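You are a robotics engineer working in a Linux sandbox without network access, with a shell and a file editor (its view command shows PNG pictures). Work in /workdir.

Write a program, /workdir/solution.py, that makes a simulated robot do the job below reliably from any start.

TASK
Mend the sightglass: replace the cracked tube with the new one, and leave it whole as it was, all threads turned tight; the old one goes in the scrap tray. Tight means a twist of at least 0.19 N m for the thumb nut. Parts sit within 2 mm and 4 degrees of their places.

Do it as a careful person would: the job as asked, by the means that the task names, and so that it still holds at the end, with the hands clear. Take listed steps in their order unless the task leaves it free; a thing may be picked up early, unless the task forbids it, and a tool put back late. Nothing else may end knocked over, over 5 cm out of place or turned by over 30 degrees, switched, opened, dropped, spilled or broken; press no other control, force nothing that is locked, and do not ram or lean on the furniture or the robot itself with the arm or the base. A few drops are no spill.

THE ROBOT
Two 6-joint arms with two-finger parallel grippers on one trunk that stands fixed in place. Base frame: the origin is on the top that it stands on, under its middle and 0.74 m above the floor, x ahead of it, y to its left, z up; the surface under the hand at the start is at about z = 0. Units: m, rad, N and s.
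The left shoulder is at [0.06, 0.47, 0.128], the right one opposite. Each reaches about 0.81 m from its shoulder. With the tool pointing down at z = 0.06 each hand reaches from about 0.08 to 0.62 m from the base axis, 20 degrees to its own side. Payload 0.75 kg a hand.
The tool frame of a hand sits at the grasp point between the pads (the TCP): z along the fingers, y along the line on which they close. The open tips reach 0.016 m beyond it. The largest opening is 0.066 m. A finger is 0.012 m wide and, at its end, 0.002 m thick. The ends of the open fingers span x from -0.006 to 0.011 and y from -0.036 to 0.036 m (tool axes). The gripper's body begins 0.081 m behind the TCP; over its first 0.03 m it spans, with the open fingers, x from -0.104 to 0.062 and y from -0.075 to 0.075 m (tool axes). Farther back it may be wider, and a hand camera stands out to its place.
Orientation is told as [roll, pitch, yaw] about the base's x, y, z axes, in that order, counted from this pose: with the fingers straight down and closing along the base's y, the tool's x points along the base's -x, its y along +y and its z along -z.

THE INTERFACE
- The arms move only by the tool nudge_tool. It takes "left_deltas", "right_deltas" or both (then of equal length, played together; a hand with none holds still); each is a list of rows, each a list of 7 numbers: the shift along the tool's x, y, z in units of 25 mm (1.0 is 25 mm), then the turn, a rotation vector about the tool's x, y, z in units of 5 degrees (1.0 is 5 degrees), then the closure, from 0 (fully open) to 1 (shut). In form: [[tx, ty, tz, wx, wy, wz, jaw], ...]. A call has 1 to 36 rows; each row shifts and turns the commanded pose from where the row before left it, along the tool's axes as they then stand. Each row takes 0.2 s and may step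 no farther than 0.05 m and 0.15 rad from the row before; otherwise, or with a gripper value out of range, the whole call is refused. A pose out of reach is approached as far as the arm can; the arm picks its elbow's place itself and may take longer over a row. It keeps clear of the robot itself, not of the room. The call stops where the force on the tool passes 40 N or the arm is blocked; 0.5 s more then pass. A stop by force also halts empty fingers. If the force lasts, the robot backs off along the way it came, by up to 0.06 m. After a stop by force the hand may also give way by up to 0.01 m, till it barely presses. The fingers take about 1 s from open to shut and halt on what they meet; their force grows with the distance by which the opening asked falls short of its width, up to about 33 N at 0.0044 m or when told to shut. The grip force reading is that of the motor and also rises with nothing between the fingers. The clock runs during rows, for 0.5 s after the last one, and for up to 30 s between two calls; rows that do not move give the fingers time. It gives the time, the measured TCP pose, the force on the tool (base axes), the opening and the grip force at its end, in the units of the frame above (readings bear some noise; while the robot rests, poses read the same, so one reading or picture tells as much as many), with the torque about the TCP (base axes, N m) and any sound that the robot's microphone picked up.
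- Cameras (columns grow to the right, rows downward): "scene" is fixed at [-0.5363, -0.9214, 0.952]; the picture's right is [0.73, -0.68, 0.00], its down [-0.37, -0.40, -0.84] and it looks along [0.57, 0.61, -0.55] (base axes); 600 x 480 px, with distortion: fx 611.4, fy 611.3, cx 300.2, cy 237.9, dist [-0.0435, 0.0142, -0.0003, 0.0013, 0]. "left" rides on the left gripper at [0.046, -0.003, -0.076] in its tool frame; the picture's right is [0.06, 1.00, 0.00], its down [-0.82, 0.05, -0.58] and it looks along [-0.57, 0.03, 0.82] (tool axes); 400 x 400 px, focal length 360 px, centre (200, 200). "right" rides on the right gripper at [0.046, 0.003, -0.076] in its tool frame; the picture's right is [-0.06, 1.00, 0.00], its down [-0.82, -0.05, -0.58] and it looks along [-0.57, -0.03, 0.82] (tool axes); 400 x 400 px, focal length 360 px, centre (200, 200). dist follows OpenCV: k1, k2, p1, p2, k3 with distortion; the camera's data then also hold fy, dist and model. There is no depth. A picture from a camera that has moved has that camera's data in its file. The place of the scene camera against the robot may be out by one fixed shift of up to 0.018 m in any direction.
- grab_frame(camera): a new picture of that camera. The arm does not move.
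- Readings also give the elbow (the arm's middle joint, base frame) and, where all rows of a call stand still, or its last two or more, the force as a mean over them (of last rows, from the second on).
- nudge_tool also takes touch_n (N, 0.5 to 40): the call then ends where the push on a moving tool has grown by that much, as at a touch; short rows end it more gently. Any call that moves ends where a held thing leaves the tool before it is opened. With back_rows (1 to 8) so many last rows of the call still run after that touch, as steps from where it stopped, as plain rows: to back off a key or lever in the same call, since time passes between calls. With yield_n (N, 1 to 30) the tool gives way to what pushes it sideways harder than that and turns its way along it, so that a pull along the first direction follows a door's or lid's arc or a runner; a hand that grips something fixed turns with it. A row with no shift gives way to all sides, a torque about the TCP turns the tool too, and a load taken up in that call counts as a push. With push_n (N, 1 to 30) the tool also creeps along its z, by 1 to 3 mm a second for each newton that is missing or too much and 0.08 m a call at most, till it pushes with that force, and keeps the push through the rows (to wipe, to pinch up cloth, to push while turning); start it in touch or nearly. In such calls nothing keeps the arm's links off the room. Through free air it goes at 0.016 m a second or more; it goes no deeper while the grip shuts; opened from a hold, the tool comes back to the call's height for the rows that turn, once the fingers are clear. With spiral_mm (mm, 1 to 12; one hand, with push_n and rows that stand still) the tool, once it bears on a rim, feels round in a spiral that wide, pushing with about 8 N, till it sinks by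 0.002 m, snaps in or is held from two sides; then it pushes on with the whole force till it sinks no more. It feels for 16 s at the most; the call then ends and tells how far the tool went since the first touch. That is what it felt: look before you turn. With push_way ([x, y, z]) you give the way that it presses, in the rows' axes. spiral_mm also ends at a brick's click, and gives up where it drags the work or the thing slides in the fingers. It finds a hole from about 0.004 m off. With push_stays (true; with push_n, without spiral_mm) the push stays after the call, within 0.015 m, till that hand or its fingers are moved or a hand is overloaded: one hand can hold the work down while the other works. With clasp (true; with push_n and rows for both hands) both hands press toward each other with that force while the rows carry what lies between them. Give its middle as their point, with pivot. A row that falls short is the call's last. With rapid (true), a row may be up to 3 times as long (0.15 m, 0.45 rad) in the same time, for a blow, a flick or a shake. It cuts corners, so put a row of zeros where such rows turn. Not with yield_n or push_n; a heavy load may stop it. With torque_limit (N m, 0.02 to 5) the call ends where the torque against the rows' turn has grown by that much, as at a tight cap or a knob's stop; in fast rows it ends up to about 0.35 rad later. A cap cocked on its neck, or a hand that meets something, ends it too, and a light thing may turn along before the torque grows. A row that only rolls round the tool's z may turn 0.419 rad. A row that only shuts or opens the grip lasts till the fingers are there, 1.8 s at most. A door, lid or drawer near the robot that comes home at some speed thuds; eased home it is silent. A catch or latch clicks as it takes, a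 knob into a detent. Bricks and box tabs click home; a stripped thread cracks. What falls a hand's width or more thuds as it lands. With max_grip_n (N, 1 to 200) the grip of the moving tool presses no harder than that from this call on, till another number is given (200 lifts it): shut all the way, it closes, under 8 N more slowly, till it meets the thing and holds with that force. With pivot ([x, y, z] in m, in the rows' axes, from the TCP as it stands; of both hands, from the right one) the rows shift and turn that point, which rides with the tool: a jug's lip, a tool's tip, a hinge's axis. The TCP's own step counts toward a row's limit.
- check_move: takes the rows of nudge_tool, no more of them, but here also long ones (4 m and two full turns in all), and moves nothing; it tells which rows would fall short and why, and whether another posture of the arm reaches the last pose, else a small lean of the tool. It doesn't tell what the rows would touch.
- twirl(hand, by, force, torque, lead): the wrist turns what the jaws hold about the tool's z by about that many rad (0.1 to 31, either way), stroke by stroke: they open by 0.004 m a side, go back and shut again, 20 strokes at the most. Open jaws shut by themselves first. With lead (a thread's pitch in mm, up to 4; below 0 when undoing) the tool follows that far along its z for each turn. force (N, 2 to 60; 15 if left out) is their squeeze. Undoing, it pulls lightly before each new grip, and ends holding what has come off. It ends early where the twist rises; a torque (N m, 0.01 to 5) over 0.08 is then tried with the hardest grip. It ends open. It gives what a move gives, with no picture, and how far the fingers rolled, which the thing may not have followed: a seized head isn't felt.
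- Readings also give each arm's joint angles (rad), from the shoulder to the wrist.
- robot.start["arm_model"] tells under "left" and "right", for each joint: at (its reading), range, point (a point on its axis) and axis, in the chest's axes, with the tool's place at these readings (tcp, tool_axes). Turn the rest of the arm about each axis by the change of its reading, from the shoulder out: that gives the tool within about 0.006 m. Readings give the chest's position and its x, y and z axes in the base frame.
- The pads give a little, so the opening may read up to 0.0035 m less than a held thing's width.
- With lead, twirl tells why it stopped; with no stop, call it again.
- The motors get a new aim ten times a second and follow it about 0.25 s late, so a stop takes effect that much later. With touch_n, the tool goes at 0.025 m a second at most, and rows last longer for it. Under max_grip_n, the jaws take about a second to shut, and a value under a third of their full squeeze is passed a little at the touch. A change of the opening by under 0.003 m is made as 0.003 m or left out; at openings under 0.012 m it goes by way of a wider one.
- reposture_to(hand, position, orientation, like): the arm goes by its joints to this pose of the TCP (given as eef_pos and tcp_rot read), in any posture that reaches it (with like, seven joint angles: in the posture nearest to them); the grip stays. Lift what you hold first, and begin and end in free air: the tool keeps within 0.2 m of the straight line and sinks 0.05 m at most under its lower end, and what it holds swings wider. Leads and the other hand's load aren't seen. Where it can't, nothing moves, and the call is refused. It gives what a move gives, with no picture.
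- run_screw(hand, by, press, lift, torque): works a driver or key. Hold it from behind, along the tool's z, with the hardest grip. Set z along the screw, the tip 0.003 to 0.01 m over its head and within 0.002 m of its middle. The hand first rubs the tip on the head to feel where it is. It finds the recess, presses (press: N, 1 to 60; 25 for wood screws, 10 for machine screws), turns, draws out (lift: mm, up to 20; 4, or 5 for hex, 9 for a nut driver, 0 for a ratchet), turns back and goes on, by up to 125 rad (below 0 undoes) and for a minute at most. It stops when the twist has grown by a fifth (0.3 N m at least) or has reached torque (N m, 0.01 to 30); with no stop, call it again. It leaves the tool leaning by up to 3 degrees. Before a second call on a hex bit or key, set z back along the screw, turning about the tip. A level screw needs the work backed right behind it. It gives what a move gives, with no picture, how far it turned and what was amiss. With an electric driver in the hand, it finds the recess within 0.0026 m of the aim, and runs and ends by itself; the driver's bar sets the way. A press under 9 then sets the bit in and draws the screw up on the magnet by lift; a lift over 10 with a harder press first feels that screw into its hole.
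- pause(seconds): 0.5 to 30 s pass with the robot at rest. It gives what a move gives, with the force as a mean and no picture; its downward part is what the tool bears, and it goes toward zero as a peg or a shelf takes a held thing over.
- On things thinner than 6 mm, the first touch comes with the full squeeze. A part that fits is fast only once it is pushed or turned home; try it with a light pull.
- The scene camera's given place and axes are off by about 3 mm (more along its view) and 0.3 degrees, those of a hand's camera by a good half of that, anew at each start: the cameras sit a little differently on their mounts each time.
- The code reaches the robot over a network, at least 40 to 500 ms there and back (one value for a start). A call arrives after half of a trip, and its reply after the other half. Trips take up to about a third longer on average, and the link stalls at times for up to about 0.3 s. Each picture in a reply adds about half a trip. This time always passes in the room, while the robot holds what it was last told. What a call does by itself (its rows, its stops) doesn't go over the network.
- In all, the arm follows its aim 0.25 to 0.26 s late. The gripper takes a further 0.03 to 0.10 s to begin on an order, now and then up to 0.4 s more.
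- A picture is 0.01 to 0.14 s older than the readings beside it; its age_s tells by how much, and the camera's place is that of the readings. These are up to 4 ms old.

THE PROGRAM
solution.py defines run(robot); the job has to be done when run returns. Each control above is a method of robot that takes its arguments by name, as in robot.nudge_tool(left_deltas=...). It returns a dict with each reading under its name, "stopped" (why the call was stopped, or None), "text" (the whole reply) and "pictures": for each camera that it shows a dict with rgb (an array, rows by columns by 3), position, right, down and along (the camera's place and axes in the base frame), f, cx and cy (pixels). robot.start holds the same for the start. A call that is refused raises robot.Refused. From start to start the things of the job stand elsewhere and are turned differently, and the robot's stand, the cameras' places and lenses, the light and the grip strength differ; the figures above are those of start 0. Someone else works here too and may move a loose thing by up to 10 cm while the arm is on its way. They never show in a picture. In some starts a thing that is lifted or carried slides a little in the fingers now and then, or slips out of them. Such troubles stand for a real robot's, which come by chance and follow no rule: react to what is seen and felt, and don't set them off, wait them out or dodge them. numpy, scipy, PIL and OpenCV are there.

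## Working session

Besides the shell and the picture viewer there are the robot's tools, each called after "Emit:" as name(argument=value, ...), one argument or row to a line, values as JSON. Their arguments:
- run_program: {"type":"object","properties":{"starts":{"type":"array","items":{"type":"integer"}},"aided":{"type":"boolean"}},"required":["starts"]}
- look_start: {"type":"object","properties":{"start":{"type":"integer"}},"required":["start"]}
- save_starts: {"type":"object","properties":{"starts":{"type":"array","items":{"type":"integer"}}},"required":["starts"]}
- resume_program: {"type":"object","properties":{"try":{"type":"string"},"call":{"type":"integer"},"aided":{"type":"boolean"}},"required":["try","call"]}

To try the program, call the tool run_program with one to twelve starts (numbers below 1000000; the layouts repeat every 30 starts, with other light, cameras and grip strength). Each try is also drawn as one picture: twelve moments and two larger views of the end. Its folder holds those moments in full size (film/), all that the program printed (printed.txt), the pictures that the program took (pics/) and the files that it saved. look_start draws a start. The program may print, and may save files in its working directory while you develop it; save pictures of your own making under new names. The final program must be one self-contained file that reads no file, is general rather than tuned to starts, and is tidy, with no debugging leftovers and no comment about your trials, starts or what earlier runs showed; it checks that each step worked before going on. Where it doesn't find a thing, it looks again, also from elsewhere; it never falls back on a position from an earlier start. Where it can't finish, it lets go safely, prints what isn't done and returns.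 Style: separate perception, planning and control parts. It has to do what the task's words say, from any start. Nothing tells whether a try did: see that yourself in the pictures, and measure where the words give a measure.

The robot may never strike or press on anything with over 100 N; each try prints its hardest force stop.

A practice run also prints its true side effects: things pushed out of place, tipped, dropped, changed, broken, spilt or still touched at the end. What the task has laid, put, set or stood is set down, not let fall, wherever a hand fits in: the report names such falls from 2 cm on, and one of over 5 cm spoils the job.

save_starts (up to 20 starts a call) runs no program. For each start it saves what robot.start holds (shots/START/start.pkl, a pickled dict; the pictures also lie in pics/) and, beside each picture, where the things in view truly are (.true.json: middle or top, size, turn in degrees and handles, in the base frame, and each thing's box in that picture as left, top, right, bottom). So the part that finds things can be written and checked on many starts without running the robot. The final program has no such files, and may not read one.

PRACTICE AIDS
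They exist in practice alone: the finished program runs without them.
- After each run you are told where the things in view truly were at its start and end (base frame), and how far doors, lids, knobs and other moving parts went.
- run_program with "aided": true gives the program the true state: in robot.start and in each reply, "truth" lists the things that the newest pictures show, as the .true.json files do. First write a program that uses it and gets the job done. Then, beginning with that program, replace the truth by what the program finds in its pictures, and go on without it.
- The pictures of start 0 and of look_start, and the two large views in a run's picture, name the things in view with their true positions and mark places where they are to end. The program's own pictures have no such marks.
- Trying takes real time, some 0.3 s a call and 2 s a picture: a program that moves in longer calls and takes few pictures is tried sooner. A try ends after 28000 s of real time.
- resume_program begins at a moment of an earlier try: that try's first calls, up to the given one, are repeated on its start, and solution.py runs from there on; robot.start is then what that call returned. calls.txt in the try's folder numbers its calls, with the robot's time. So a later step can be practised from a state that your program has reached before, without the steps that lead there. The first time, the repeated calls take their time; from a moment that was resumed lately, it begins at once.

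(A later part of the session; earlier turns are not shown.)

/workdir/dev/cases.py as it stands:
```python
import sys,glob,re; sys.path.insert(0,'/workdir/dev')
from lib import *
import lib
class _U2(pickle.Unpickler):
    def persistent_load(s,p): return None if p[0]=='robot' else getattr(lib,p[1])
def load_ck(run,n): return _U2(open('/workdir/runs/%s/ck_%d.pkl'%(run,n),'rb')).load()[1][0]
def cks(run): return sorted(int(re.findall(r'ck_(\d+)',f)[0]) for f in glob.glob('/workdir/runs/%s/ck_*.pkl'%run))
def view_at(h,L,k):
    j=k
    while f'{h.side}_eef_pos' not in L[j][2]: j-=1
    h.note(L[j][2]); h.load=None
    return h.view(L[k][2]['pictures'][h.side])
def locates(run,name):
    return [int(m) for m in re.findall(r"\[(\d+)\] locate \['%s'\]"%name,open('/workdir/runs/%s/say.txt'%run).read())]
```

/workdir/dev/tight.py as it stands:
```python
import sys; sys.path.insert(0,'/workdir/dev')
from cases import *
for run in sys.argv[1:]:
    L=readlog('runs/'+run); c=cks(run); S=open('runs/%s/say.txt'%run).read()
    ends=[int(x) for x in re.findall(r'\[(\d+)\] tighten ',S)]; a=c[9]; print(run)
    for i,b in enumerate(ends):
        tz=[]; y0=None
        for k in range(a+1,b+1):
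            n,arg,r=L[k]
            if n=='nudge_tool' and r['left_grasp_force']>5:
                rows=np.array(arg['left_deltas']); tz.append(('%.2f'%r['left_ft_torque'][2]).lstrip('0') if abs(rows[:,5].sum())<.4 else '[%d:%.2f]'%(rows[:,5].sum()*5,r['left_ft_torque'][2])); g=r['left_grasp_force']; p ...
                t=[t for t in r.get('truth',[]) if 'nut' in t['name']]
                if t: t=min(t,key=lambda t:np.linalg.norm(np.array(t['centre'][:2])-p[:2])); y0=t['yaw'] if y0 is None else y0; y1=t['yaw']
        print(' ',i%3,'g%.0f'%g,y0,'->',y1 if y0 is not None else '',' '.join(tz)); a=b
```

```bash
cd /workdir && cat src/30_perception.py src/35_finding.py
```

```text
# --------------------------------------------------------------------------------------
# Perception: fitting shapes to the edges in pictures
# --------------------------------------------------------------------------------------

def camera_pose(picture):
    axes = np.array([picture["right"], picture["down"], picture["along"]]).T
    return pose(picture["position"], orthonormal(axes))


class View:
    """A picture with its camera's pose. With a spread, a fit may correct that pose."""

    def __init__(self, picture, T=None, spread=None):
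        self.rgb = np.asarray(picture["rgb"])
        self.T = camera_pose(picture) if T is None else T
        self.spread = spread
        self.information = None
        self.focal = np.array([picture["f"], picture.get("fy", picture["f"])])
        self.centre = np.array([picture["cx"], picture["cy"]]) - 0.5
        if "dist" in picture:
            K = np.eye(3)
            K[:2, :2], K[:2, 2] = np.diag(self.focal), self.centre
            self.rgb = cv2.undistort(self.rgb, K, np.asarray(picture["dist"], float))
        self.tone = cv2.GaussianBlur(16 * np.sqrt(self.rgb.astype(np.float32) + 4), (0, 0), 0.8)
        self.gx = cv2.Sobel(self.tone, cv2.CV_32F, 1, 0, scale=1 / 8)
        self.gy = cv2.Sobel(self.tone, cv2.CV_32F, 0, 1, scale=1 / 8)
        blueness = self.tone @ np.float32([-0.4, -0.6, 1.0])
        self.blue = blueness - cv2.GaussianBlur(blueness, (0, 0), 3.0)
        self.clear = np.zeros(self.rgb.shape[:2], np.uint8)
        self.clear[3:-3, 3:-3] = 1

    def local(self, points):
        return (np.asarray(points) - self.T[:3, 3]) @ self.T[:3, :3]

    def project(self, points):
        X = self.local(points)
        return X[..., :2] / np.maximum(X[..., 2:], 1e-3) * self.focal + self.centre

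    def rays(self, pixels):
        flat = (np.asarray(pixels) - self.centre) / self.focal
        return np.concatenate([flat, np.ones_like(flat[..., :1])], -1) @ self.T[:3, :3].T

    def on_plane(self, pixels, z):
        ray = self.rays(pixels)
        return self.T[:3, 3] + ray * (z - self.T[2, 3]) / np.minimum(ray[..., 2:], -1e-3)

    def index(self, points):
        """Row and column of each point; what is out of the picture falls on its border."""
        X = self.local(points)
        pixels = X[..., :2] / np.maximum(X[..., 2:], 1e-3) * self.focal + self.centre + 0.5
        pixels = np.clip(pixels * (X[..., 2:] > 0.02), 0, np.array(self.clear.shape[::-1]) - 1)
        return pixels[..., 1].astype(int), pixels[..., 0].astype(int)

    def shows(self, points):
        """Which points fall on the part of the picture that the fingers leave free."""
        return self.clear[self.index(points)] > 0

    def shade(self, points):
        return np.median(self.rgb[self.index(points)].mean(-1))

    def mask_fingers(self, tool, opening):
        height = self.clear.shape[0]
        covered = np.zeros_like(self.clear)
        for side, outline in zip((-1, 1), finger_outlines(opening)):
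            u = self.project(apply(tool, outline))
            outer, lower = u[0] + 3 * (u[0] - u[1]), u[4] + 2 * (u[4] - u[3])
            corner = (outer[0] + side * height, 3 * height)
            cv2.fillPoly(covered, [np.round([outer, *u, lower, corner]).astype(np.int32)], 1)
        self.clear[cv2.dilate(covered, np.ones((7, 7), np.uint8)) > 0] = 0

    def mask(self, body):
        outline = cv2.convexHull(self.project(apply(body.T, body.shape.hull())).astype(np.int32))
        cv2.fillConvexPoly(self.clear, outline, 0)
        cv2.polylines(self.clear, [outline], True, 0, 7)

    def edge_candidates(self, pixels, normals, contrast, reach):
        """Offsets and strengths of the edges that cross each normal within reach pixels."""
        t = np.arange(-reach, reach + 0.01, 0.5)
        tangents = np.c_[-normals[:, 1], normals[:, 0]]
        across = along = blue = 0
        for k in (-1.5, 0, 1.5):
            at = pixels[:, None] + normals[:, None] * t[:, None] + k * tangents[:, None]
            at = at.astype(np.float32)
            gx, gy, line = (cv2.remap(g, at[..., 0], at[..., 1], cv2.INTER_LINEAR) / 3
                            for g in (self.gx, self.gy, self.blue))
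            blue = blue + line
            across = across + gx * normals[:, None, :1] + gy * normals[:, None, 1:]
            along = along + gx * tangents[:, None, :1] + gy * tangents[:, None, 1:]
        strength = np.sqrt((across ** 2).mean(2))
        fitting = np.sqrt((along ** 2).mean(2)) < 0.5 * strength + 0.3
        fitting &= across.mean(2) * contrast[:, None] >= 0
        printed = contrast == BLUE_LINE
        strength[printed], fitting[printed] = blue[printed], True
        a, b, c = strength[:, :-2], strength[:, 1:-1], strength[:, 2:]
        peak = (b > a) & (b >= c) & (b > 0.5) & fitting[:, 1:-1]
        offset = t[1:-1] + 0.25 * (a - c) / np.minimum(a - 2 * b + c, -1e-6)
        return np.where(peak, offset, 0), np.where(peak, b ** 2 / (b ** 2 + 4), 0)


class Outline:
    """The edge points of one body that a view should show."""

    def __init__(self, view, body, others=(), spacing=5.0, clipped=True):
        eye = view.T[:3, 3]
        distance = np.linalg.norm(body.T[:3, 3] - eye)
        step = np.clip(spacing * distance / view.focal[0], 0.8 * MM, 8 * MM)
        own, tangents, outward, contrast = body.shape.edges(apply(inverse(body.T), eye), step)
        points = apply(body.T, own)
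        keep = view.shows(points) | (not clipped)
        for other in {body, *others}:
            back = inverse(other.T)
            keep &= ~other.shape.hides(apply(back, points), apply(back, eye))
        self.view, self.body = view, body
        self.own, self.contrast, points = own[keep], contrast[keep], points[keep]
        self.pixels = view.project(points)
        t, o = (view.project(points + 1e-4 * v[keep] @ body.T[:3, :3].T) - self.pixels
                for v in (tangents, outward))
        normals = np.c_[t[:, 1], -t[:, 0]] / (np.linalg.norm(t, axis=1)[:, None] + 1e-12)
        self.normals = normals * np.where((normals * o).sum(1) < 0, -1, 1)[:, None]
        self.offsets = self.strengths = None

    def search(self, reach):
        self.offsets, self.strengths = self.view.edge_candidates(
            self.pixels, self.normals, self.contrast, reach)

    def match(self, sigma):
        """Each point's distance to its edge, the trust in that, and its pixels per metre."""
        view, points = self.view, apply(self.body.T, self.own)
        moved = ((view.project(points) - self.pixels) * self.normals).sum(1)
        miss = self.offsets - moved[:, None]
        weight = self.strengths * np.exp(-0.5 * (miss / sigma) ** 2)
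        if sigma < 2.5:
            weight = weight * (weight == weight.max(1, keepdims=True))
        total = weight.sum(1)
        X, n = view.local(points), self.normals * view.focal
        depth = np.maximum(X[:, 2:], 1e-3)
        slope = np.c_[n, -(n * X[:, :2] / depth).sum(1)] / depth @ view.T[:3, :3].T
        return (weight * miss).sum(1) / (total + 1e-9), total / (total + 0.15), slope, points


def fit(views, bodies, blur=4.0, anchors=None, screens=()):
    """Move all views and bodies that have a spread until the edges agree.

    blur is how many pixels the first guess may be off by; anchors are the poses that the
    spreads refer to, where these differ from the first guess; screens only hide edges.
    """
    free = [item for item in [*views, *bodies] if item.spread is not None]
    anchors = {**{item: item.T for item in free}, **(anchors or {})}
    columns = {item: slice(6 * k, 6 * k + 6) for k, item in enumerate(free)}
    prior = np.concatenate([np.zeros(0)] + [item.spread ** -2.0 for item in free])
    stages = [s for s in (12.0, 8.0, 5.0, 3.0, 2.0, 1.4) if s <= blur] + [1.0, 1.0]
    for sigma in stages:
        outlines = [Outline(view, body, [*bodies, *screens]) for view in views for body in bodies]
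        outlines = [outline for outline in outlines if len(outline.own)]
        for outline in outlines:
            outline.search(int(3 * sigma) + 2)
        for _ in range(4):
            H, g = np.zeros((len(prior), len(prior))), np.zeros(len(prior))
            trusts = {body: [np.zeros(0)] for body in bodies}
            for outline in outlines:
                miss, trust, slope, points = outline.match(sigma)
                trusts[outline.body].append(trust)
                J = np.zeros((len(miss), len(prior)))
                for item, sign in ((outline.view, -1), (outline.body, 1)):
                    if item in columns:
                        lever = np.cross(points - item.T[:3, 3], slope)
                        J[:, columns[item]] = sign * np.c_[slope, lever]
                weight = trust / (4 * sigma ** 2)
                H += J.T @ (J * weight[:, None])
                g += J.T @ (weight * miss)
            if not free:
                break
            strayed = np.concatenate([gap(anchors[item], item.T) for item in free])
            step = np.linalg.solve(H + np.diag(prior), g - prior * strayed)
            for item in free:
                item.T = displaced(item.T, step[columns[item]])
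                item.information = H[columns[item], columns[item]]
    for body in bodies:
        trust = np.concatenate(trusts[body])
        body.points, body.support = len(trust), trust.sum() / max(len(trust), 1)


def support(bodies):
    return sum(b.support * b.points for b in bodies) / max(1, sum(b.points for b in bodies))


class EdgeMap:
    """Edge strength of a view by direction, blurred, for scoring many guesses quickly."""

    BINS = 24

    def __init__(self, view, blur=1.5):
        power = (view.gx ** 2 + view.gy ** 2).mean(2)
        angle = np.arctan2(view.gy.mean(2), view.gx.mean(2))

        def soften(power, share=1.0):
            m = (power / (power + 9) * share * view.clear).astype(np.float32)
            m = cv2.GaussianBlur(cv2.dilate(m, None), (0, 0), blur)
            return m - cv2.GaussianBlur(m, (0, 0), 8 * blur)

        maps = [soften(power, np.maximum(0, np.cos(angle - TURN * k / self.BINS)) ** 8)
                for k in range(self.BINS)]
        either = np.maximum(maps, np.roll(maps, self.BINS // 2, 0))
        self.maps = np.concatenate([maps, either, [soften(view.blue.clip(0) ** 2)]])

    def layers(self, normals, contrast, roll=0.0):
        angle = np.arctan2(normals[:, 1], normals[:, 0]) + roll + np.pi * (contrast < 0)
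        layer = np.round(angle / (TURN) * self.BINS).astype(int) % self.BINS
        return np.where(contrast == BLUE_LINE, 2 * self.BINS, layer + self.BINS * (contrast == 0))

    def best_shift(self, pixels, layers, reach):
        """The shift of all pixels, up to reach, that puts most of them on their edges."""
        height, width = self.maps.shape[1:]
        total = np.zeros((2 * reach + 1, 2 * reach + 1), np.float32)
        for (x, y), layer in zip(np.round(pixels).astype(int) - reach, layers):
            x0, y0 = max(x, 0), max(y, 0)
            x1, y1 = min(x + 2 * reach + 1, width), min(y + 2 * reach + 1, height)
            if x1 > x0 and y1 > y0:
                total[y0 - y:y1 - y, x0 - x:x1 - x] += self.maps[layer, y0:y1, x0:x1]
        row, column = np.unravel_index(total.argmax(), total.shape)
        return total[row, column] / max(len(pixels), 1), np.array([column, row]) - reach


def align_roughly(view, bodies, item, reach, scales=(1.0,), rolls=(0.0,)):
    """Slide the bodies' outline over the picture and move item, a view or body, to match."""
    shown = bodies if item is view else [item]
    outlines = [Outline(view, body, bodies, spacing=8.0) for body in shown]
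    pixels, normals, contrast = (np.concatenate([getattr(o, name) for o in outlines])
                                 for name in ("pixels", "normals", "contrast"))
    if len(pixels) < 10:
        return
    edges, middle, found = EdgeMap(view), pixels.mean(0), []
    for scale in scales:
        for roll in rolls:
            warped = (pixels - middle) @ (scale * rot((0, 0, roll))[:2, :2]).T + middle
            score, shift = edges.best_shift(warped, edges.layers(normals, contrast, roll), reach)
            found.append((score, warped + shift))
    target = max(found, key=lambda f: f[0])[1]
    anchor = item.T

    def misses(step):
        item.T = displaced(anchor, step * item.spread)
        seen = np.concatenate([view.project(apply(o.body.T, o.own)) for o in outlines])
        return np.r_[(seen - target).ravel() / np.sqrt(len(target)), step]

    misses(least_squares(misses, np.zeros(6))[0])


def least_squares(misses, x, rounds=5):
    """Gauss-Newton on parameters of about unit size; gives the solution and its covariance."""
    for _ in range(rounds):
        r = misses(x)
        J = np.array([misses(x + 1e-3 * e) - r for e in np.eye(len(x))]).T / 1e-3
        covariance = np.linalg.inv(J.T @ J)
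        x = x - covariance @ J.T @ r
    return x, covariance


# --------------------------------------------------------------------------------------
# Perception: searching pictures for things
# --------------------------------------------------------------------------------------

TABLE_CELLS = (61, 101)
TABLE = grid((0.15, 0.1, 0), (0.3, 0.5), 0.01)
SURE = 0.5
AMBER, RED, BLUE = (18, 48), (-20, 15), (200, 240)


def outline_scores(view, edges, bodies, places):
    """How well the edges agree with the bodies, when these are shifted to each place."""
    scores = np.zeros(len(places))
    tile = 0.3 * np.linalg.norm(places - view.T[:3, 3], axis=1).min()
    tiles = np.floor((places[:, :2] - places[:, :2].min(0)) / tile) @ (1, 1000)
    for key in np.unique(tiles):
        members = np.flatnonzero(tiles == key)
        middle = places[members].mean(0)
        if view.local(middle)[2] < 0.03:
            continue
        moved = [Body(body.shape, pose(middle) @ body.T) for body in bodies]
        outlines = [Outline(view, body, moved, spacing=7.0, clipped=False) for body in moved]
        points = np.concatenate([apply(o.body.T, o.own) for o in outlines])
        layers = np.concatenate([edges.layers(o.normals, o.contrast) for o in outlines])
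        rows, columns = view.index(points + (places[members] - middle)[:, None])
        scores[members] = (edges.maps[layers, rows, columns] * view.clear[rows, columns]).mean(1)
    return scores


def search(views, build, places, turns=(np.eye(3),), count=3, blur=1.5, apart=0.015):
    """The best few poses, from places and turns, for the bodies that build makes of a pose."""
    if not len(places):
        return []
    maps = [EdgeMap(view, blur) for view in views]
    scores = np.array([sum(outline_scores(view, edges, build(pose(axes=turn)), places)
                           for view, edges in zip(views, maps)) for turn in turns])
    best, found = scores.max(0), []
    for _ in range(count):
        k = best.argmax()
        found.append((best[k], pose(places[k], turns[scores[:, k].argmax()])))
        best[np.linalg.norm(places - places[k], axis=1) < apart] = -np.inf
    return found


def yaws(first, last, step):
    return [rot((0, 0, yaw * DEG)) for yaw in np.arange(first, last, step)]


def coloured_places(view, hues, z, count=3, width=0.0):
    """Where the largest patches of a strong colour, and of some width, lie at height z."""
    hsv = cv2.cvtColor(cv2.GaussianBlur(view.rgb, (0, 0), 0.8), cv2.COLOR_RGB2HSV).astype(float)
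    mask = ((2 * hsv[..., 0] - hues[0]) % 360 < hues[1] - hues[0]) & (hsv[..., 1] > 110)
    labels, _ = ndimage.label(ndimage.binary_closing(mask & (hsv[..., 2] > 35), iterations=2))
    sizes, places = np.bincount(labels.ravel(), minlength=2)[1:], []
    for k in np.argsort(-sizes)[:10]:
        if sizes[k] >= 8:
            place = view.on_plane(np.array(ndimage.center_of_mass(labels == k + 1))[::-1], z)
            across = np.sqrt(sizes[k]) * view.local(place)[2] / view.focal[0]
            if np.hypot(*place[:2]) < 0.8 and across > width:
                places.append(place * (1, 1, 0))
    return places[:count]


def bare_table(views, things, centre):
    """For each place of TABLE, how far round it some view shows nothing but plain table."""
    bare = np.zeros(len(TABLE), bool)
    for view in views:
        seen, at = in_sight(view, TABLE + (0, 0, MM), things), view.index(TABLE)
        sample = seen & (np.linalg.norm(TABLE - centre, axis=1) < 0.3)
        if sample.sum() > 50:
            colour = cv2.GaussianBlur(view.tone, (0, 0), 1.0)[at]
            ratio = colour / np.median(colour[sample], axis=0)
            edge = np.sqrt((view.gx ** 2 + view.gy ** 2).mean(2))[at]
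            bare |= seen & (abs(ratio.mean(1) - 1) < 0.15) & (np.ptp(ratio, axis=1) < 0.05) & (edge < 3)
    bare = ndimage.median_filter(bare.reshape(TABLE_CELLS[::-1]), 3)
    return 0.01 * ndimage.distance_transform_edt(np.pad(bare, 1))[1:-1, 1:-1].ravel()


def in_sight(view, points, screens):
    seen = view.shows(points)
    for screen in screens:
        back = inverse(screen.T)
        seen &= ~screen.shape.hides(apply(back, points), apply(back, view.T[:3, 3]))
    return seen


def find_standing(views, shape, places, screens, count=3):
    """Bodies of this shape that stand upright at one of the places, the surest first."""
    def build(T):
        return [Body(shape, T)]

    middles = places + shape.hull().mean(0)
    places = places[np.any([in_sight(view, middles, screens) for view in views], axis=0)]
    found = []
    for _, T in search(views, build, places, count=count, blur=1.2, apart=0.02):
        body = Body(shape, T, spread((3 * MM, 3 * MM, 1 * MM), (0.2 * DEG, 0.2 * DEG, 0)))
        fit(views, [body], 3.0, screens=screens)
        if shape is FLANGE:
            turns = [body.T[:3, :3] @ turn for turn in yaws(-60, 60, 2)]
            body.T = search(views, build, body.T[None, :3, 3], turns, count=1, blur=1.0)[0][1]
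            body.spread[5] = 3 * DEG
            fit(views, [body], 2.0, screens=screens)
        whole = min(len(Outline(view, body, clipped=False).own) for view in views)
        if body.points > 0.55 * whole:
            found.append(body)
    return sorted(found, key=lambda body: -body.support)


def glass_guesses(view):
    """Poses at which a view may show the sight glass, told by its amber tube."""
    places = [grid(place, 0.05, 0.004) for place in coloured_places(view, AMBER, 0.1)]
    places = np.concatenate([np.zeros((0, 3)), *places])
    return [T for _, T in search([view], lambda T: Glass(T).bodies(), places, yaws(0, 360, 5), 2)]


def find_large(views, shape, places, turns, screens, blur):
    """The surest body of this shape at one of the places and turns, or None."""
    found = []
    for _, T in search(views, lambda T: [Body(shape, T)], places, turns, 5, blur, apart=0.04):
        body = Body(shape, T, spread((0.01, 0.01, MM), (0, 0, 3 * DEG)))
        fit(views, [body], 8.0, screens=screens)
        found.append(Body(shape, upright(*body.T[:2, 3], 0, heading(body.T))))
        found[-1].support = body.support * min(1, body.points / 40)
    best = max(found, key=lambda body: body.support, default=None)
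    return best if best and best.support > 0.45 else None


def find_leaflet(views, screens):
    places = grid((0.45, 0.2, 0), (0.2, 0.4), 0.008)
    return find_large(views, LEAFLET, places, yaws(-150, -29, 3), screens, 3.0)


def find_tray(views, screens):
    places = [grid(place, 0.08, 0.004) for view in views
              for place in coloured_places(view, RED, 0.02, 1)]
    places = np.concatenate([np.zeros((0, 3)), *places])
    for screen in screens:
        if not isinstance(screen, Part):
            places = places[screen.shape.distance(apply(inverse(screen.T), places)) > 0.045]
    return find_large(views, TRAY, places, yaws(0, 180, 4), screens, 2.0)


def find_bell(views, screens):
    """The blue bell, which is no part of the job but is about the size of a seal; or None."""
    for view in views:
        for place in coloured_places(view, BLUE, 0.018, width=0.035):
            if in_sight(view, place[None] + (0, 0, 0.018), screens):
                return Body(BELL, pose(place))
    return None


def find_hold(view, part):
    """How a part sits in the fingers, between which it may have slid."""
    def build(T):
        return [Body(part.shape, T @ pose(-PADS) @ part.hold)]

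    places = grid(0, (0.006, 0.012), MM)[:, [0, 2, 1]] + PADS + (0, 0, 0.004)
    turns = [rot((0, angle * DEG, 0)) for angle in range(-4, 5, 2)]
    guesses = [build(T)[0] for _, T in search([view], build, places, turns, blur=2.0, apart=0.003)]
    unmoved = Body(part.shape, part.hold)
    for body in (unmoved, *guesses):
        slack = 1 if body is unmoved else 3
        body.spread = spread((slack * MM, MM, 0.8 * slack * MM),
                             (0.4 * DEG, 0.4 * slack * DEG, 3 * DEG * (part.shape is FLANGE)))
        fit([view], [body], 5.0)
    best = max(guesses, key=lambda body: body.support)
    return best.T if best.support > unmoved.support + 0.04 else unmoved.T


def seal_clings(view, tube):
    """Whether a dark ring stands out on both sides of the tube's foot."""
    eye = apply(inverse(tube.T), view.T[:3, 3])
    for side in (-1, 1):
        arc = np.array([direction(np.arctan2(eye[1], eye[0]) + side * a * DEG) for a in range(62, 80, 2)])
        ring = min(view.shade(apply(tube.T, r * arc + (0, 0, z)))
                   for r in (0.0235, 0.025) for z in (0.007, 0.001, -0.005))
        if ring > 0.55 * view.shade(apply(tube.T, 0.033 * arc)):
            return False
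    return True
```

```bash
cd /workdir && cat src/40_planning.py; awk 'length>100{print FILENAME":"FNR": "length}' src/*.py; python3 -m pyflakes solution.py 2>&1 | head -3; python3 dev/tight.py 050_start171 050_start175 2>&1 | head -30
```

```text
# --------------------------------------------------------------------------------------
# Planning: room for the hands, routes, grips and places to put things
# --------------------------------------------------------------------------------------

ANY_YAW = np.arange(0, 360, 15) * DEG
CARRYING_HEIGHT = 0.095


class Unfinished(Exception):
    """A step that could not be done."""


class Unreachable(Unfinished):
    """A pose that the hand cannot get to."""


class Bench:
    """What stands where."""

    def __init__(self, hands):
        self.things = [Body(MAST, np.eye(4))]
        self.things += [Body(ARM_BASE, upright(*hand.chain.points[0, :2])) for hand in hands]
        self.bare_within = None

    def without(self, *things):
        return [thing for thing in self.things if thing not in things]

    def distances(self, points, *ignored):
        return np.min([thing.shape.distance(apply(inverse(thing.T), points))
                       for thing in self.without(*ignored)], axis=0)

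    def clearance(self, points, *ignored):
        return self.distances(points, *ignored).min()

    def rule_out(self, spot):
        """Put nothing at this spot any more."""
        self.bare_within[np.linalg.norm(TABLE[:, :2] - spot[:2, 3], axis=1) < 0.035] = 0

    def free_places(self, part, centre, reach, step):
        """Places round centre where a part could stand without being in another thing."""
        places = grid(centre * (1, 1, 0), reach, step)
        return places[self.distances(places + (0, 0, 2 * MM), part) > 0.008]


def routes(bench, hand, goal):
    """Ways to goal that lead over all that is in the way: the direct one, then detours."""
    hull = hand.hull()

    def room(T):
        return bench.clearance(apply(T, hull), hand.load)

    def lowest(T):
        z = CARRYING_HEIGHT + T[2, 3] - apply(T, hull)[:, 2].min()
        while z < 0.33 and room(at_height(T, z)) < 0.014:
            z += 0.006
        return z

    for radius in (np.inf, 0.3, 0.24, 0.18):
        stations = [hand.T]
        for corner in (hand.drawn_in(hand.T, radius), hand.drawn_in(goal, radius), goal):
            corner = at_height(corner, hand.T[2, 3])
            if np.abs(gap(stations[-1], corner)).max() > 1e-4:
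                stations += hand.stations(stations[-1], corner, 0.022, 0.13)
        needs = ndimage.maximum_filter1d([lowest(T) for T in stations], 3)
        needs[0], needs[-1] = max(needs[0], hand.T[2, 3]), max(needs[-1], goal[2, 3])
        rising, falling = np.maximum.accumulate(needs), np.maximum.accumulate(needs[::-1])[::-1]
        apart = np.abs(np.subtract.outer(*[np.arange(len(needs))] * 2))
        heights = (np.minimum(rising, falling) - 0.015 * apart).max(1)
        way = [at_height(T, z) for T, z in zip(stations, heights)]
        if min(map(room, way)) > min(0.01, room(way[0]), room(way[-1])) - 2 * MM:
            yield way + [goal]


def possible(bench, hand, T, hull, ignored, rise, room=0.0):
    """Whether the hand has that much room at T, and can be lifted from there by rise."""
    return (abs(hand.roll_at(T)) < 2.7 and bench.clearance(apply(T, hull), *ignored) > room
            and hand.reaches(raised(T, rise)))


def best_pose(bench, hand, poses, hull, ignored=(), rise=0.0, liked=None):
    """The pose that leaves the hand enough room and is nearest the liked or present heading."""
    def merit(T):
        turn = hand.roll_at(T) - hand.roll_at(hand.T) if liked is None else wrapped(heading(T) - liked)
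        return (min(bench.clearance(apply(T, hull), *ignored), 0.025)
                - 0.002 * abs(turn) - 0.06 * tilt(T))

    poses = sorted(poses, key=merit, reverse=True)
    for margin in (0.02, 0.005):
        for T in poses:
            if possible(bench, hand, T, hull, ignored, rise) and hand.keeps_clear(T, margin):
                return T
    raise Unreachable(f"the {hand.side} hand has no room to get there")


def table_grips(part):
    """The poses for gripping a part on the table: straight down, or leaning for more reach."""
    yaws = heading(part.T) + THIRDS if part.shape is FLANGE else ANY_YAW
    return [part.grip_pose(yaw, lean=lean * DEG) for lean in (0, -15, -30, 20) for yaw in yaws]


def vantage(bench, hand, place, height):
    """A pose from which the hand's camera has a free view of a place on the table."""
    place = place * (1, 1, 0)
    poses = [pointing_down(place + (0, 0, height) - 0.35 * height * direction(yaw), yaw)
             for yaw in ANY_YAW[::2]]
    screens = [(thing.shape, inverse(thing.T)) for thing in bench.things
               if thing.shape.distance(apply(inverse(thing.T), [place])) > 0.01]
    poses = [T for T in poses if not any(
        shape.hides(apply(back, [place]), (back @ T @ hand.calibration.mount)[:3, 3])
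        for shape, back in screens)]
    return best_pose(bench, hand, poses, hand.hull())


def parking_spot(bench, giver, taker, part, near):
    """A bare place close to near, where one hand can put the part down and one can take it."""
    hull, fingers = part.shape.hull(), hand_hull(JAW_TRAVEL)
    places = TABLE[bench.bare_within > np.hypot(*hull[:, :2].T).max() + 0.012]
    places = sorted(places, key=lambda place: np.linalg.norm(place[:2] - near[:2]))

    def has_room(hand, spot, leans, room):
        grips = (part.grip_pose(yaw, spot, lean) for lean in leans for yaw in ANY_YAW[::2])
        return sum(possible(bench, hand, T, fingers, [part], CARRYING_HEIGHT + 0.015, room / 2)
                   for T in grips) > 60 * room

    for room, nearest, farthest, leans in ((0.05, 0.22, 0.52, [0]), (0.03, 0.21, 0.53, [0]),
                                           (0.015, 0.18, 0.54, [0]),
                                           (0.015, 0.18, 0.6, [-15 * DEG, -30 * DEG])):
        for spot in map(pose, places):
            if (nearest < giver.radius(spot) < 0.54 and nearest < taker.radius(spot) < farthest
                    and bench.clearance(apply(spot, hull), part) > room
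                    and has_room(giver, spot, [0], room) and has_room(taker, spot, leans, room)):
                return spot
    raise Unfinished(f"there is no free place for the {part.name}")
src/20_parts.py:100: 102
src/35_finding.py:76: 104
src/35_finding.py:176: 106
src/40_planning.py:85: 103
src/50_arm.py:265: 103
src/50_arm.py:346: 107
src/50_arm.py:352: 102
src/60_skills.py:44: 103
src/70_job.py:100: 103
python3.13: No module named pyflakes
050_start171
  0 g32 161.0 -> 157.0 .07 .30 .33 .35 .38 -0.11
  1 g33 143.0 -> 24.0 -0.02 .09 .06 .07 [116:0.14] -0.10
  2 g33 135.0 -> 16.0 -0.03 .07 .07 .04 [116:0.03] -0.09
  0 g33 157.0 -> 156.0 -0.02 .31 .44 .38 .12
  1 g33 24.0 -> -95.0 .01 .11 .10 .07 [116:0.26] -0.11
  2 g33 16.0 -> -103.0 -0.02 .05 .08 .07 [115:0.15] -0.12
  0 g33 157.0 -> 156.0 .01 .34 .44 .44 .03
  1 g33 -95.0 -> -156.0 .00 .16 .18 .18 .20 .17 .19 .19 .17 .21 .18 .20 .18 .21 .23 [100:-0.20] .01 .20 .21 .23 .25 .47 .17
  2 g33 -103.0 -> 138.0 .00 .09 .14 .10 [116:0.33] -0.08
  0 g33 156.0 -> 156.0 .01 .20 .40 .44 .00
  1 g33 -156.0 -> -156.0 -0.02 .23 .44 .44 .20
  2 g33 138.0 -> 82.0 .01 .29 .29 .27 .31 .29 .29 .28 .30 .27 .31 .28 .31 .31 .30 [101:0.46] .07
  0 g33 156.0 -> 155.0 -0.01 .33 .48 .44 .15
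  1 g34 -156.0 -> -156.0 .01 .32 .38 .39 .01
  2 g33 82.0 -> 82.0 -0.03 .36 .47 .52 .19
050_start175
  0 g33 137.0 -> 136.0 -0.04 .34 .52 .55 .09
  1 g33 129.0 -> 127.0 .00 .27 .37 .44 -0.02
  2 g32 136.0 -> 17.0 .01 .01 .02 .08 [116:0.17] -0.08
  0 g33 136.0 -> 135.0 -0.01 .35 .47 .50 .15
  1 g33 127.0 -> 126.0 .03 .18 .40 .45 .08
  2 g33 17.0 -> -102.0 .02 .16 .13 .14 .09 [115:0.28] -0.10
  0 g33 135.0 -> 135.0 -0.05 .18 .52 .56 .15
  1 g34 126.0 -> 125.0 .01 .34 .43 .48 .03
  2 g33 -102.0 -> -120.0 .00 .26 .29 .26 .26 .24 .28 .23 .25 .25 .25 .20 .22 .25 .28 [101:-0.19] .12 .27 .57 .23
  0 g33 135.0 -> 134.0 -0.02 .35 .49 .54 .12
  1 g33 125.0 -> 125.0 .01 .32 .42 .43 .10
  2 g33 -120.0 -> -120.0 -0.04 .31 .51 .40 .15
```

```bash
cd /workdir && ls runs | wc -l; grep -al "left the tool\|NOTE dropped\|Dropped" runs/*/say.txt runs/*/printed.txt 2>/dev/null; for f in $(grep -al "left the tool\|NOTE dropped\|Dropped" runs/*/say.txt); do echo $f; grep -a -B6 -A6 "left the tool\|NOTE dropped\|Dropped" $f | cut -c1-220 | head -30; done; grep -ac "NOTE slid" runs/04[4-9]*/say.txt runs/05*/say.txt | grep -v ":0"
```

```text
124
runs/014_start2/say.txt
runs/015_start2/say.txt
runs/016_start2/say.txt
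runs/041_start105/say.txt
runs/014_start2/say.txt
[211] pic -1.05 0.18 0.02
[224] down t 441.0 p [160.75 107.37 148.42] yaw -60.2 tilt 0.1 miss [ 0.59 -0.25  0.42 -0.04 -0.12 -0.03] w 0.0661 g 0.0 F [2.0, -3.4, 0.6] T [0.07, 0.09, -0.02]  
[226] w0.0495 t 447.3 p [160.36 107.48 148.62] yaw -60.2 tilt 0.1 miss [ 0.19 -0.14  0.62 -0.03 -0.12 -0.03] w 0.0493 g 31.4 F [-0.5, -0.6, -0.3] T [-0.04, -0.08, 0.01]  
[228] lift t 449.4 p [159.83 108.4  151.64] yaw -60.3 tilt 0.5 miss [-0.34  0.79  3.64  0.46 -0.13 -0.17] w 0.05 g 0.4 F [0.8, -0.2, -0.1] T [-0.23, -0.09, -0.01]  
[229] rubber seal [0.17, 0.11, 0.064] y-90.0 t0; rubber seal [0.17, 0.11, 0.135] y-90.0 t180; cracked tube [0.17, 0.11, 0.099] y-90.0 t0
[241] w0.0485 t 466.3 p [160.66 105.87 148.73] yaw -60.0 tilt 0.2 miss [ 0.49 -1.75  0.73 -0.14 -0.06  0.14] w 0.0497 g 8.1 F [0.6, -1.7, -0.2] T [0.22, 0.02, -0.02]  
[243] lift t 467.9 p [159.83 105.71 152.35] yaw -60.2 tilt 0.1 miss [-0.34 -1.91  4.35  0.06 -0.05 -0.06] w 0.0476 g 1.4 F [-0.7, -0.3, -0.6] T [-0.01, -0.08, 0.0] stopped in row 3 (left hand): the held thing left the to
[244] rubber seal [0.17, 0.11, 0.065] y-90.0 t1; rubber seal [0.169, 0.109, 0.139] y-90.0 t178; cracked tube [0.169, 0.11, 0.101] y-90.0 t1
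[252] w0.0475 t 478.4 p [160.66 107.28 148.2 ] yaw -60.3 tilt 0.3 miss [ 0.5  -0.34  0.2  -0.18 -0.21 -0.13] w 0.0497 g 12.0 F [1.9, -2.5, 0.4] T [0.01, 0.07, 0.03]  
[254] lift t 480.6 p [159.03 107.72 153.12] yaw -60.5 tilt 0.1 miss [-1.13  0.1   5.12 -0.04 -0.11 -0.34] w 0.0497 g 12.9 F [0.7, -0.6, -5.7] T [-0.16, -0.14, -0.04]  
[255] rubber seal [0.166, 0.108, 0.068] y-90.0 t2; rubber seal [0.169, 0.109, 0.141] y-90.0 t178; cracked tube [0.167, 0.108, 0.103] y-90.0 t2
[278] wall t 514.3 p [179.84 114.16 154.51] yaw -60.2 tilt 0.5 miss [-0.62 -1.3   1.01 -0.53 -0.04  0.  ] w 0.0073 g 11.2 F [3.0, -7.5, 2.2] T [0.29, 0.0, 0.0]  
[280] lift t 516.5 p [179.39 114.48 160.23] yaw -60.1 tilt 0.3 miss [-1.06 -0.97  6.73 -0.3   0.04  0.02] w 0.0073 g 11.5 F [-0.2, -0.7, -6.3] T [-0.19, -0.17, 0.03]  
runs/015_start2/say.txt
[207] pic -2.4 0.24 0.05
[209] pic 0.3 0.2 0.04
[211] pic -1.05 0.18 0.02
[224] down t 441.0 p [160.75 107.37 148.42] yaw -60.2 tilt 0.1 miss [ 0.59 -0.25  0.42 -0.04 -0.12 -0.03] w 0.0661 g 0.0 F [2.0, -3.4, 0.6] T [0.07, 0.09, -0.02]  
[226] grip t 446.4 p [160.35 107.87 148.63] yaw -60.2 tilt 0.1 miss [ 0.18  0.25  0.63  0.06 -0.06 -0.03] w 0.0493 g 16.1 F [-0.2, -0.2, 0.1] T [-0.23, -0.13, 0.0]  
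[228] [-0.41  1.2   0.22  5.29  1.08 -0.15] 0.0493 15.8 None seal [0.17, 0.11, 0.063] y-90.0 t0; seal [0.17, 0.112, 0.135] y-90.0 t180; tube [0.17, 0.11, 0.099] y-90.0 t1
[229] [-0.32  0.2   1.72  2.41  1.73 -2.3 ] 0.0469 6.8 stopped in row 5 (left hand): the held thing left the tool; the commanded pose is now the measured one seal [0.17, 0.11, 0.063] y-90.0 t0; seal [0.17, 0.111, 0.136] 
[230] [-0.32  0.2   1.72  2.41  1.73 -2.3 ] 0.0469 7.1 None seal [0.17, 0.11, 0.063] y-90.0 t0; seal [0.17, 0.111, 0.136] y-90.0 t179; tube [0.17, 0.11, 0.099] y-90.0 t0
[231] [-0.42  0.09  1.84  2.18  3.96 -0.4 ] 0.0469 6.9 None seal [0.17, 0.11, 0.063] y-90.0 t0; seal [0.17, 0.111, 0.136] y-90.0 t179; tube [0.17, 0.11, 0.099] y-90.0 t0
[232] [-0.73  2.01  1.83 11.06  1.37 -2.45] 0.0469 7.4 None seal [0.17, 0.11, 0.063] y-90.0 t0; seal [0.169, 0.112, 0.136] y-90.0 t179; tube [0.17, 0.111, 0.099] y-90.0 t1
[233] [-0.14 -0.85  6.2   3.75 -2.07 -4.7 ] 0.0465 6.5 None seal [0.17, 0.108, 0.064] y-90.0 t0; seal [0.17, 0.109, 0.141] y-90.0 t178; tube [0.17, 0.108, 0.103] y-90.0 t2
[234] [ 0.05 -1.35  6.9   0.94 -1.45 -4.75] 0.0465 7.0 None seal [0.17, 0.108, 0.064] y-90.0 t2; seal [0.17, 0.109, 0.141] y-90.0 t178; tube [0.17, 0.108, 0.104] y-90.0 t1
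[235] [-0.57  1.44  7.15 15.37  2.05 -5.19] 0.0465 6.1 None seal [0.17, 0.109, 0.064] y-90.0 t0; seal [0.169, 0.112, 0.142] y-90.0 t179; tube [0.169, 0.111, 0.104] y-90.0 t1
runs/016_start2/say.txt
[205] pic -1.6 0.22 0.03
[207] pic -2.4 0.24 0.05
[209] pic 0.3 0.2 0.04
[211] pic -1.05 0.18 0.02
[224] down t 441.0 p [160.75 107.37 148.42] yaw -60.2 tilt 0.1 miss [ 0.59 -0.25  0.42 -0.04 -0.12 -0.03] w 0.0661 g 0.0 F [2.0, -3.4, 0.6] T [0.07, 0.09, -0.02]  
[226] grip t 446.3 p [160.35 107.87 148.63] yaw -60.2 tilt 0.1 miss [ 0.18  0.25  0.63  0.06 -0.06 -0.03] w 0.0493 g 16.1 F [-0.2, -0.2, 0.1] T [-0.22, -0.13, 0.0]  
[228] [ 1.    1.7   1.83  0.77 29.   -0.14] 0.0469 7.0 stopped in row 6 (left hand): the held thing left the tool; the commanded pose is now the measured one seal [0.169, 0.111, 0.063] y-89.0 t0; seal [0.171, 0.112, 0.13
[229] [-0.81 -0.18  2.11  1.76  1.14  0.69] 0.0473 3.8 None seal [0.169, 0.111, 0.063] y-90.0 t0; seal [0.169, 0.111, 0.136] y-90.0 t178; tube [0.169, 0.111, 0.099] y-89.0 t0
[230] [-0.33 -1.17  4.72  1.7   1.22  0.37] 0.0469 3.6 None seal [0.169, 0.111, 0.064] y-90.0 t0; seal [0.17, 0.11, 0.138] y-90.0 t179; tube [0.169, 0.11, 0.101] y-90.0 t1
[231] [-0.56  1.23  7.61 -1.16  1.88  0.16] 0.0469 3.3 None seal [0.17, 0.112, 0.064] y-90.0 t0; seal [0.17, 0.112, 0.14] y-90.0 t180; tube [0.169, 0.112, 0.102] y-90.0 t1
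[232] [-0.88 -0.04 10.82  3.89  1.64 -0.32] 0.0469 2.5 None seal [0.17, 0.11, 0.064] y-87.0 t0; seal [0.169, 0.111, 0.142] y-90.0 t179; tube [0.169, 0.11, 0.104] y-90.0 t1
runs/041_start105/say.txt
[299]   fit find_standing b:0.67/268 body[ 0.37 -0.    1.7  -0.2  -0.15  0.  ]
[299]   fit find_standing b:0.25/212 body[ 0.9   0.04  0.39  0.   -0.   -0.  ]
[299]   fit find_standing b:0.18/251 body[ 0.26 -0.49 -0.06 -0.05 -0.04  0.  ]
[299] locate ['new tube'] True t563 p [253.8  432.69 143.08] yaw60  w65.9 Fz1 Tz-0.01 TRUE [0.248, 0.438] foot 0.0 tilt 0
[306] descend  True t575 p [253.92 433.86  77.52] yaw60 miss [-0.17 -0.41  0.83 -0.2  -0.28 -0.26] w57.9 Fz0 Tz-0.01 
[307] grasp ['new tube'] True t577 p [253.26 434.18  76.76] yaw60  w42.6 Fz3 Tz0.01 TRUE [0.248, 0.438] foot 0.0 tilt 0
[311] FAILED Dropped() send:1047 < follow:1065 < travel:1217 < insert:1429 < put_tube_in:1634 < drive:1809
runs/045_start105/say.txt:2
runs/045_start106/say.txt:2
runs/045_start107/say.txt:1
runs/045_start108/say.txt:1
runs/046_start123/say.txt:1
runs/046_start128/say.txt:1
runs/046_start130/say.txt:1
runs/047_start106/say.txt:1
runs/048_start161/say.txt:1
runs/048_start167/say.txt:1
runs/050_start175/say.txt:1
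runs/050_start182/say.txt:1
```

```bash
cd /workdir && ls -d runs/*start105; cat > /tmp/a.py <<'E'
import pickle,numpy as np
f=open('/workdir/runs/041_start105/log.pkl','rb');L=[]
while True:
    try:L.append(pickle.load(f))
    except EOFError:break
for n in range(305,len(L)):
    name,k,r=L[n]
    print(n,name,len(k.get('left_deltas',[])),r.get('t'),r.get('left_eef_pos'),r.get('left_width'),r.get('stopped'),[l for l in r['text'].split('\n') if 'sound' in l or 'thud' in l],[(t['centre'],t['tilt']) for t in r.get('truth',[]) if t['name']=='new tube'])
E
python3 /tmp/a.py; cat runs/041_start105/printed.txt | tail -3; grep -ah "NOTE slid" runs/04[5-9]*/say.txt runs/05*/say.txt
```

```text
runs/040_start105
runs/041_start105
runs/045_start105
runs/047_start105
runs/048_start105
305 nudge_tool 4 573.7 [0.248, 0.4375, 0.0748] 0.0579 None [] [([0.248, 0.438, 0.038], 0)]
306 nudge_tool 4 575.2 [0.2474, 0.4382, 0.0742] 0.0579 None [] [([0.248, 0.438, 0.038], 0)]
307 nudge_tool 2 576.9 [0.2467, 0.4385, 0.0735] 0.0426 None [] [([0.248, 0.438, 0.038], 0)]
308 nudge_tool 3 578.3 [0.2472, 0.439, 0.0891] 0.0426 None [] [([0.248, 0.439, 0.054], 0)]
309 check_move 16 None None None None [] [([0.248, 0.439, 0.054], 0)]
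310 check_move 29 None None None None [] [([0.248, 0.439, 0.054], 0)]
311 nudge_tool 31 581.3 [0.2588, 0.4187, 0.1647] 0.0 stopped in row 6 (left hand): the held thing left the tool; the commanded pose is now the measured one [] [([0.252, 0.439, 0.038], 0)]
[67]   hold thumb nut unmoved 0.50 best 0.75 [ -6.66  -0.94  -3.02  -0.13 -20.44   0.02] NOTE slid
[315]   hold cracked tube unmoved 0.78 best 0.83 [-0.1   0.07 -1.32 -0.21 -1.33  0.  ] NOTE slid
[208]   hold thumb nut unmoved 0.70 best 0.74 [ -6.52  -1.34  -7.43  -0.13 -20.93   0.02] NOTE slid
[343]   hold cracked tube unmoved 0.76 best 0.82 [-0.    0.11 -1.07 -0.2  -1.13  0.  ] NOTE slid
[315]   hold cracked tube unmoved 0.80 best 0.84 [ 0.1   0.04 -1.06 -0.13 -0.97  0.  ] NOTE slid
[297]   hold cracked tube unmoved 0.78 best 0.84 [-0.17  0.09 -1.12 -0.13 -1.22  0.  ] NOTE slid
[303]   hold cracked tube [-4.2  -0.02  0.95  0.04 -2.67 -0.  ] NOTE slid
[785]   hold cracked tube [ 2.96  0.03 10.82 -0.09  2.57 -0.  ] NOTE slid
[208]   hold top flange [ 1.86  0.04  0.41 -0.15  4.17  0.1 ] NOTE slid
[379]   hold new tube [ 3.93  0.21  3.25 -0.19  3.33 -0.01] NOTE slid
[277]   hold cracked tube [-4.16  0.35  0.4  -0.11 -2.74  0.  ] NOTE slid
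[834]   hold cracked tube [ 0.27  0.35 11.94 -0.17  0.2   0.  ] NOTE slid
[460]   hold top flange [-1.81 -2.16 -3.12  3.34 -0.04 -1.22] NOTE slid
[317]   hold cracked tube [-6.14 -1.03 -2.92  0.83 -4.04 -0.03] NOTE slid
```

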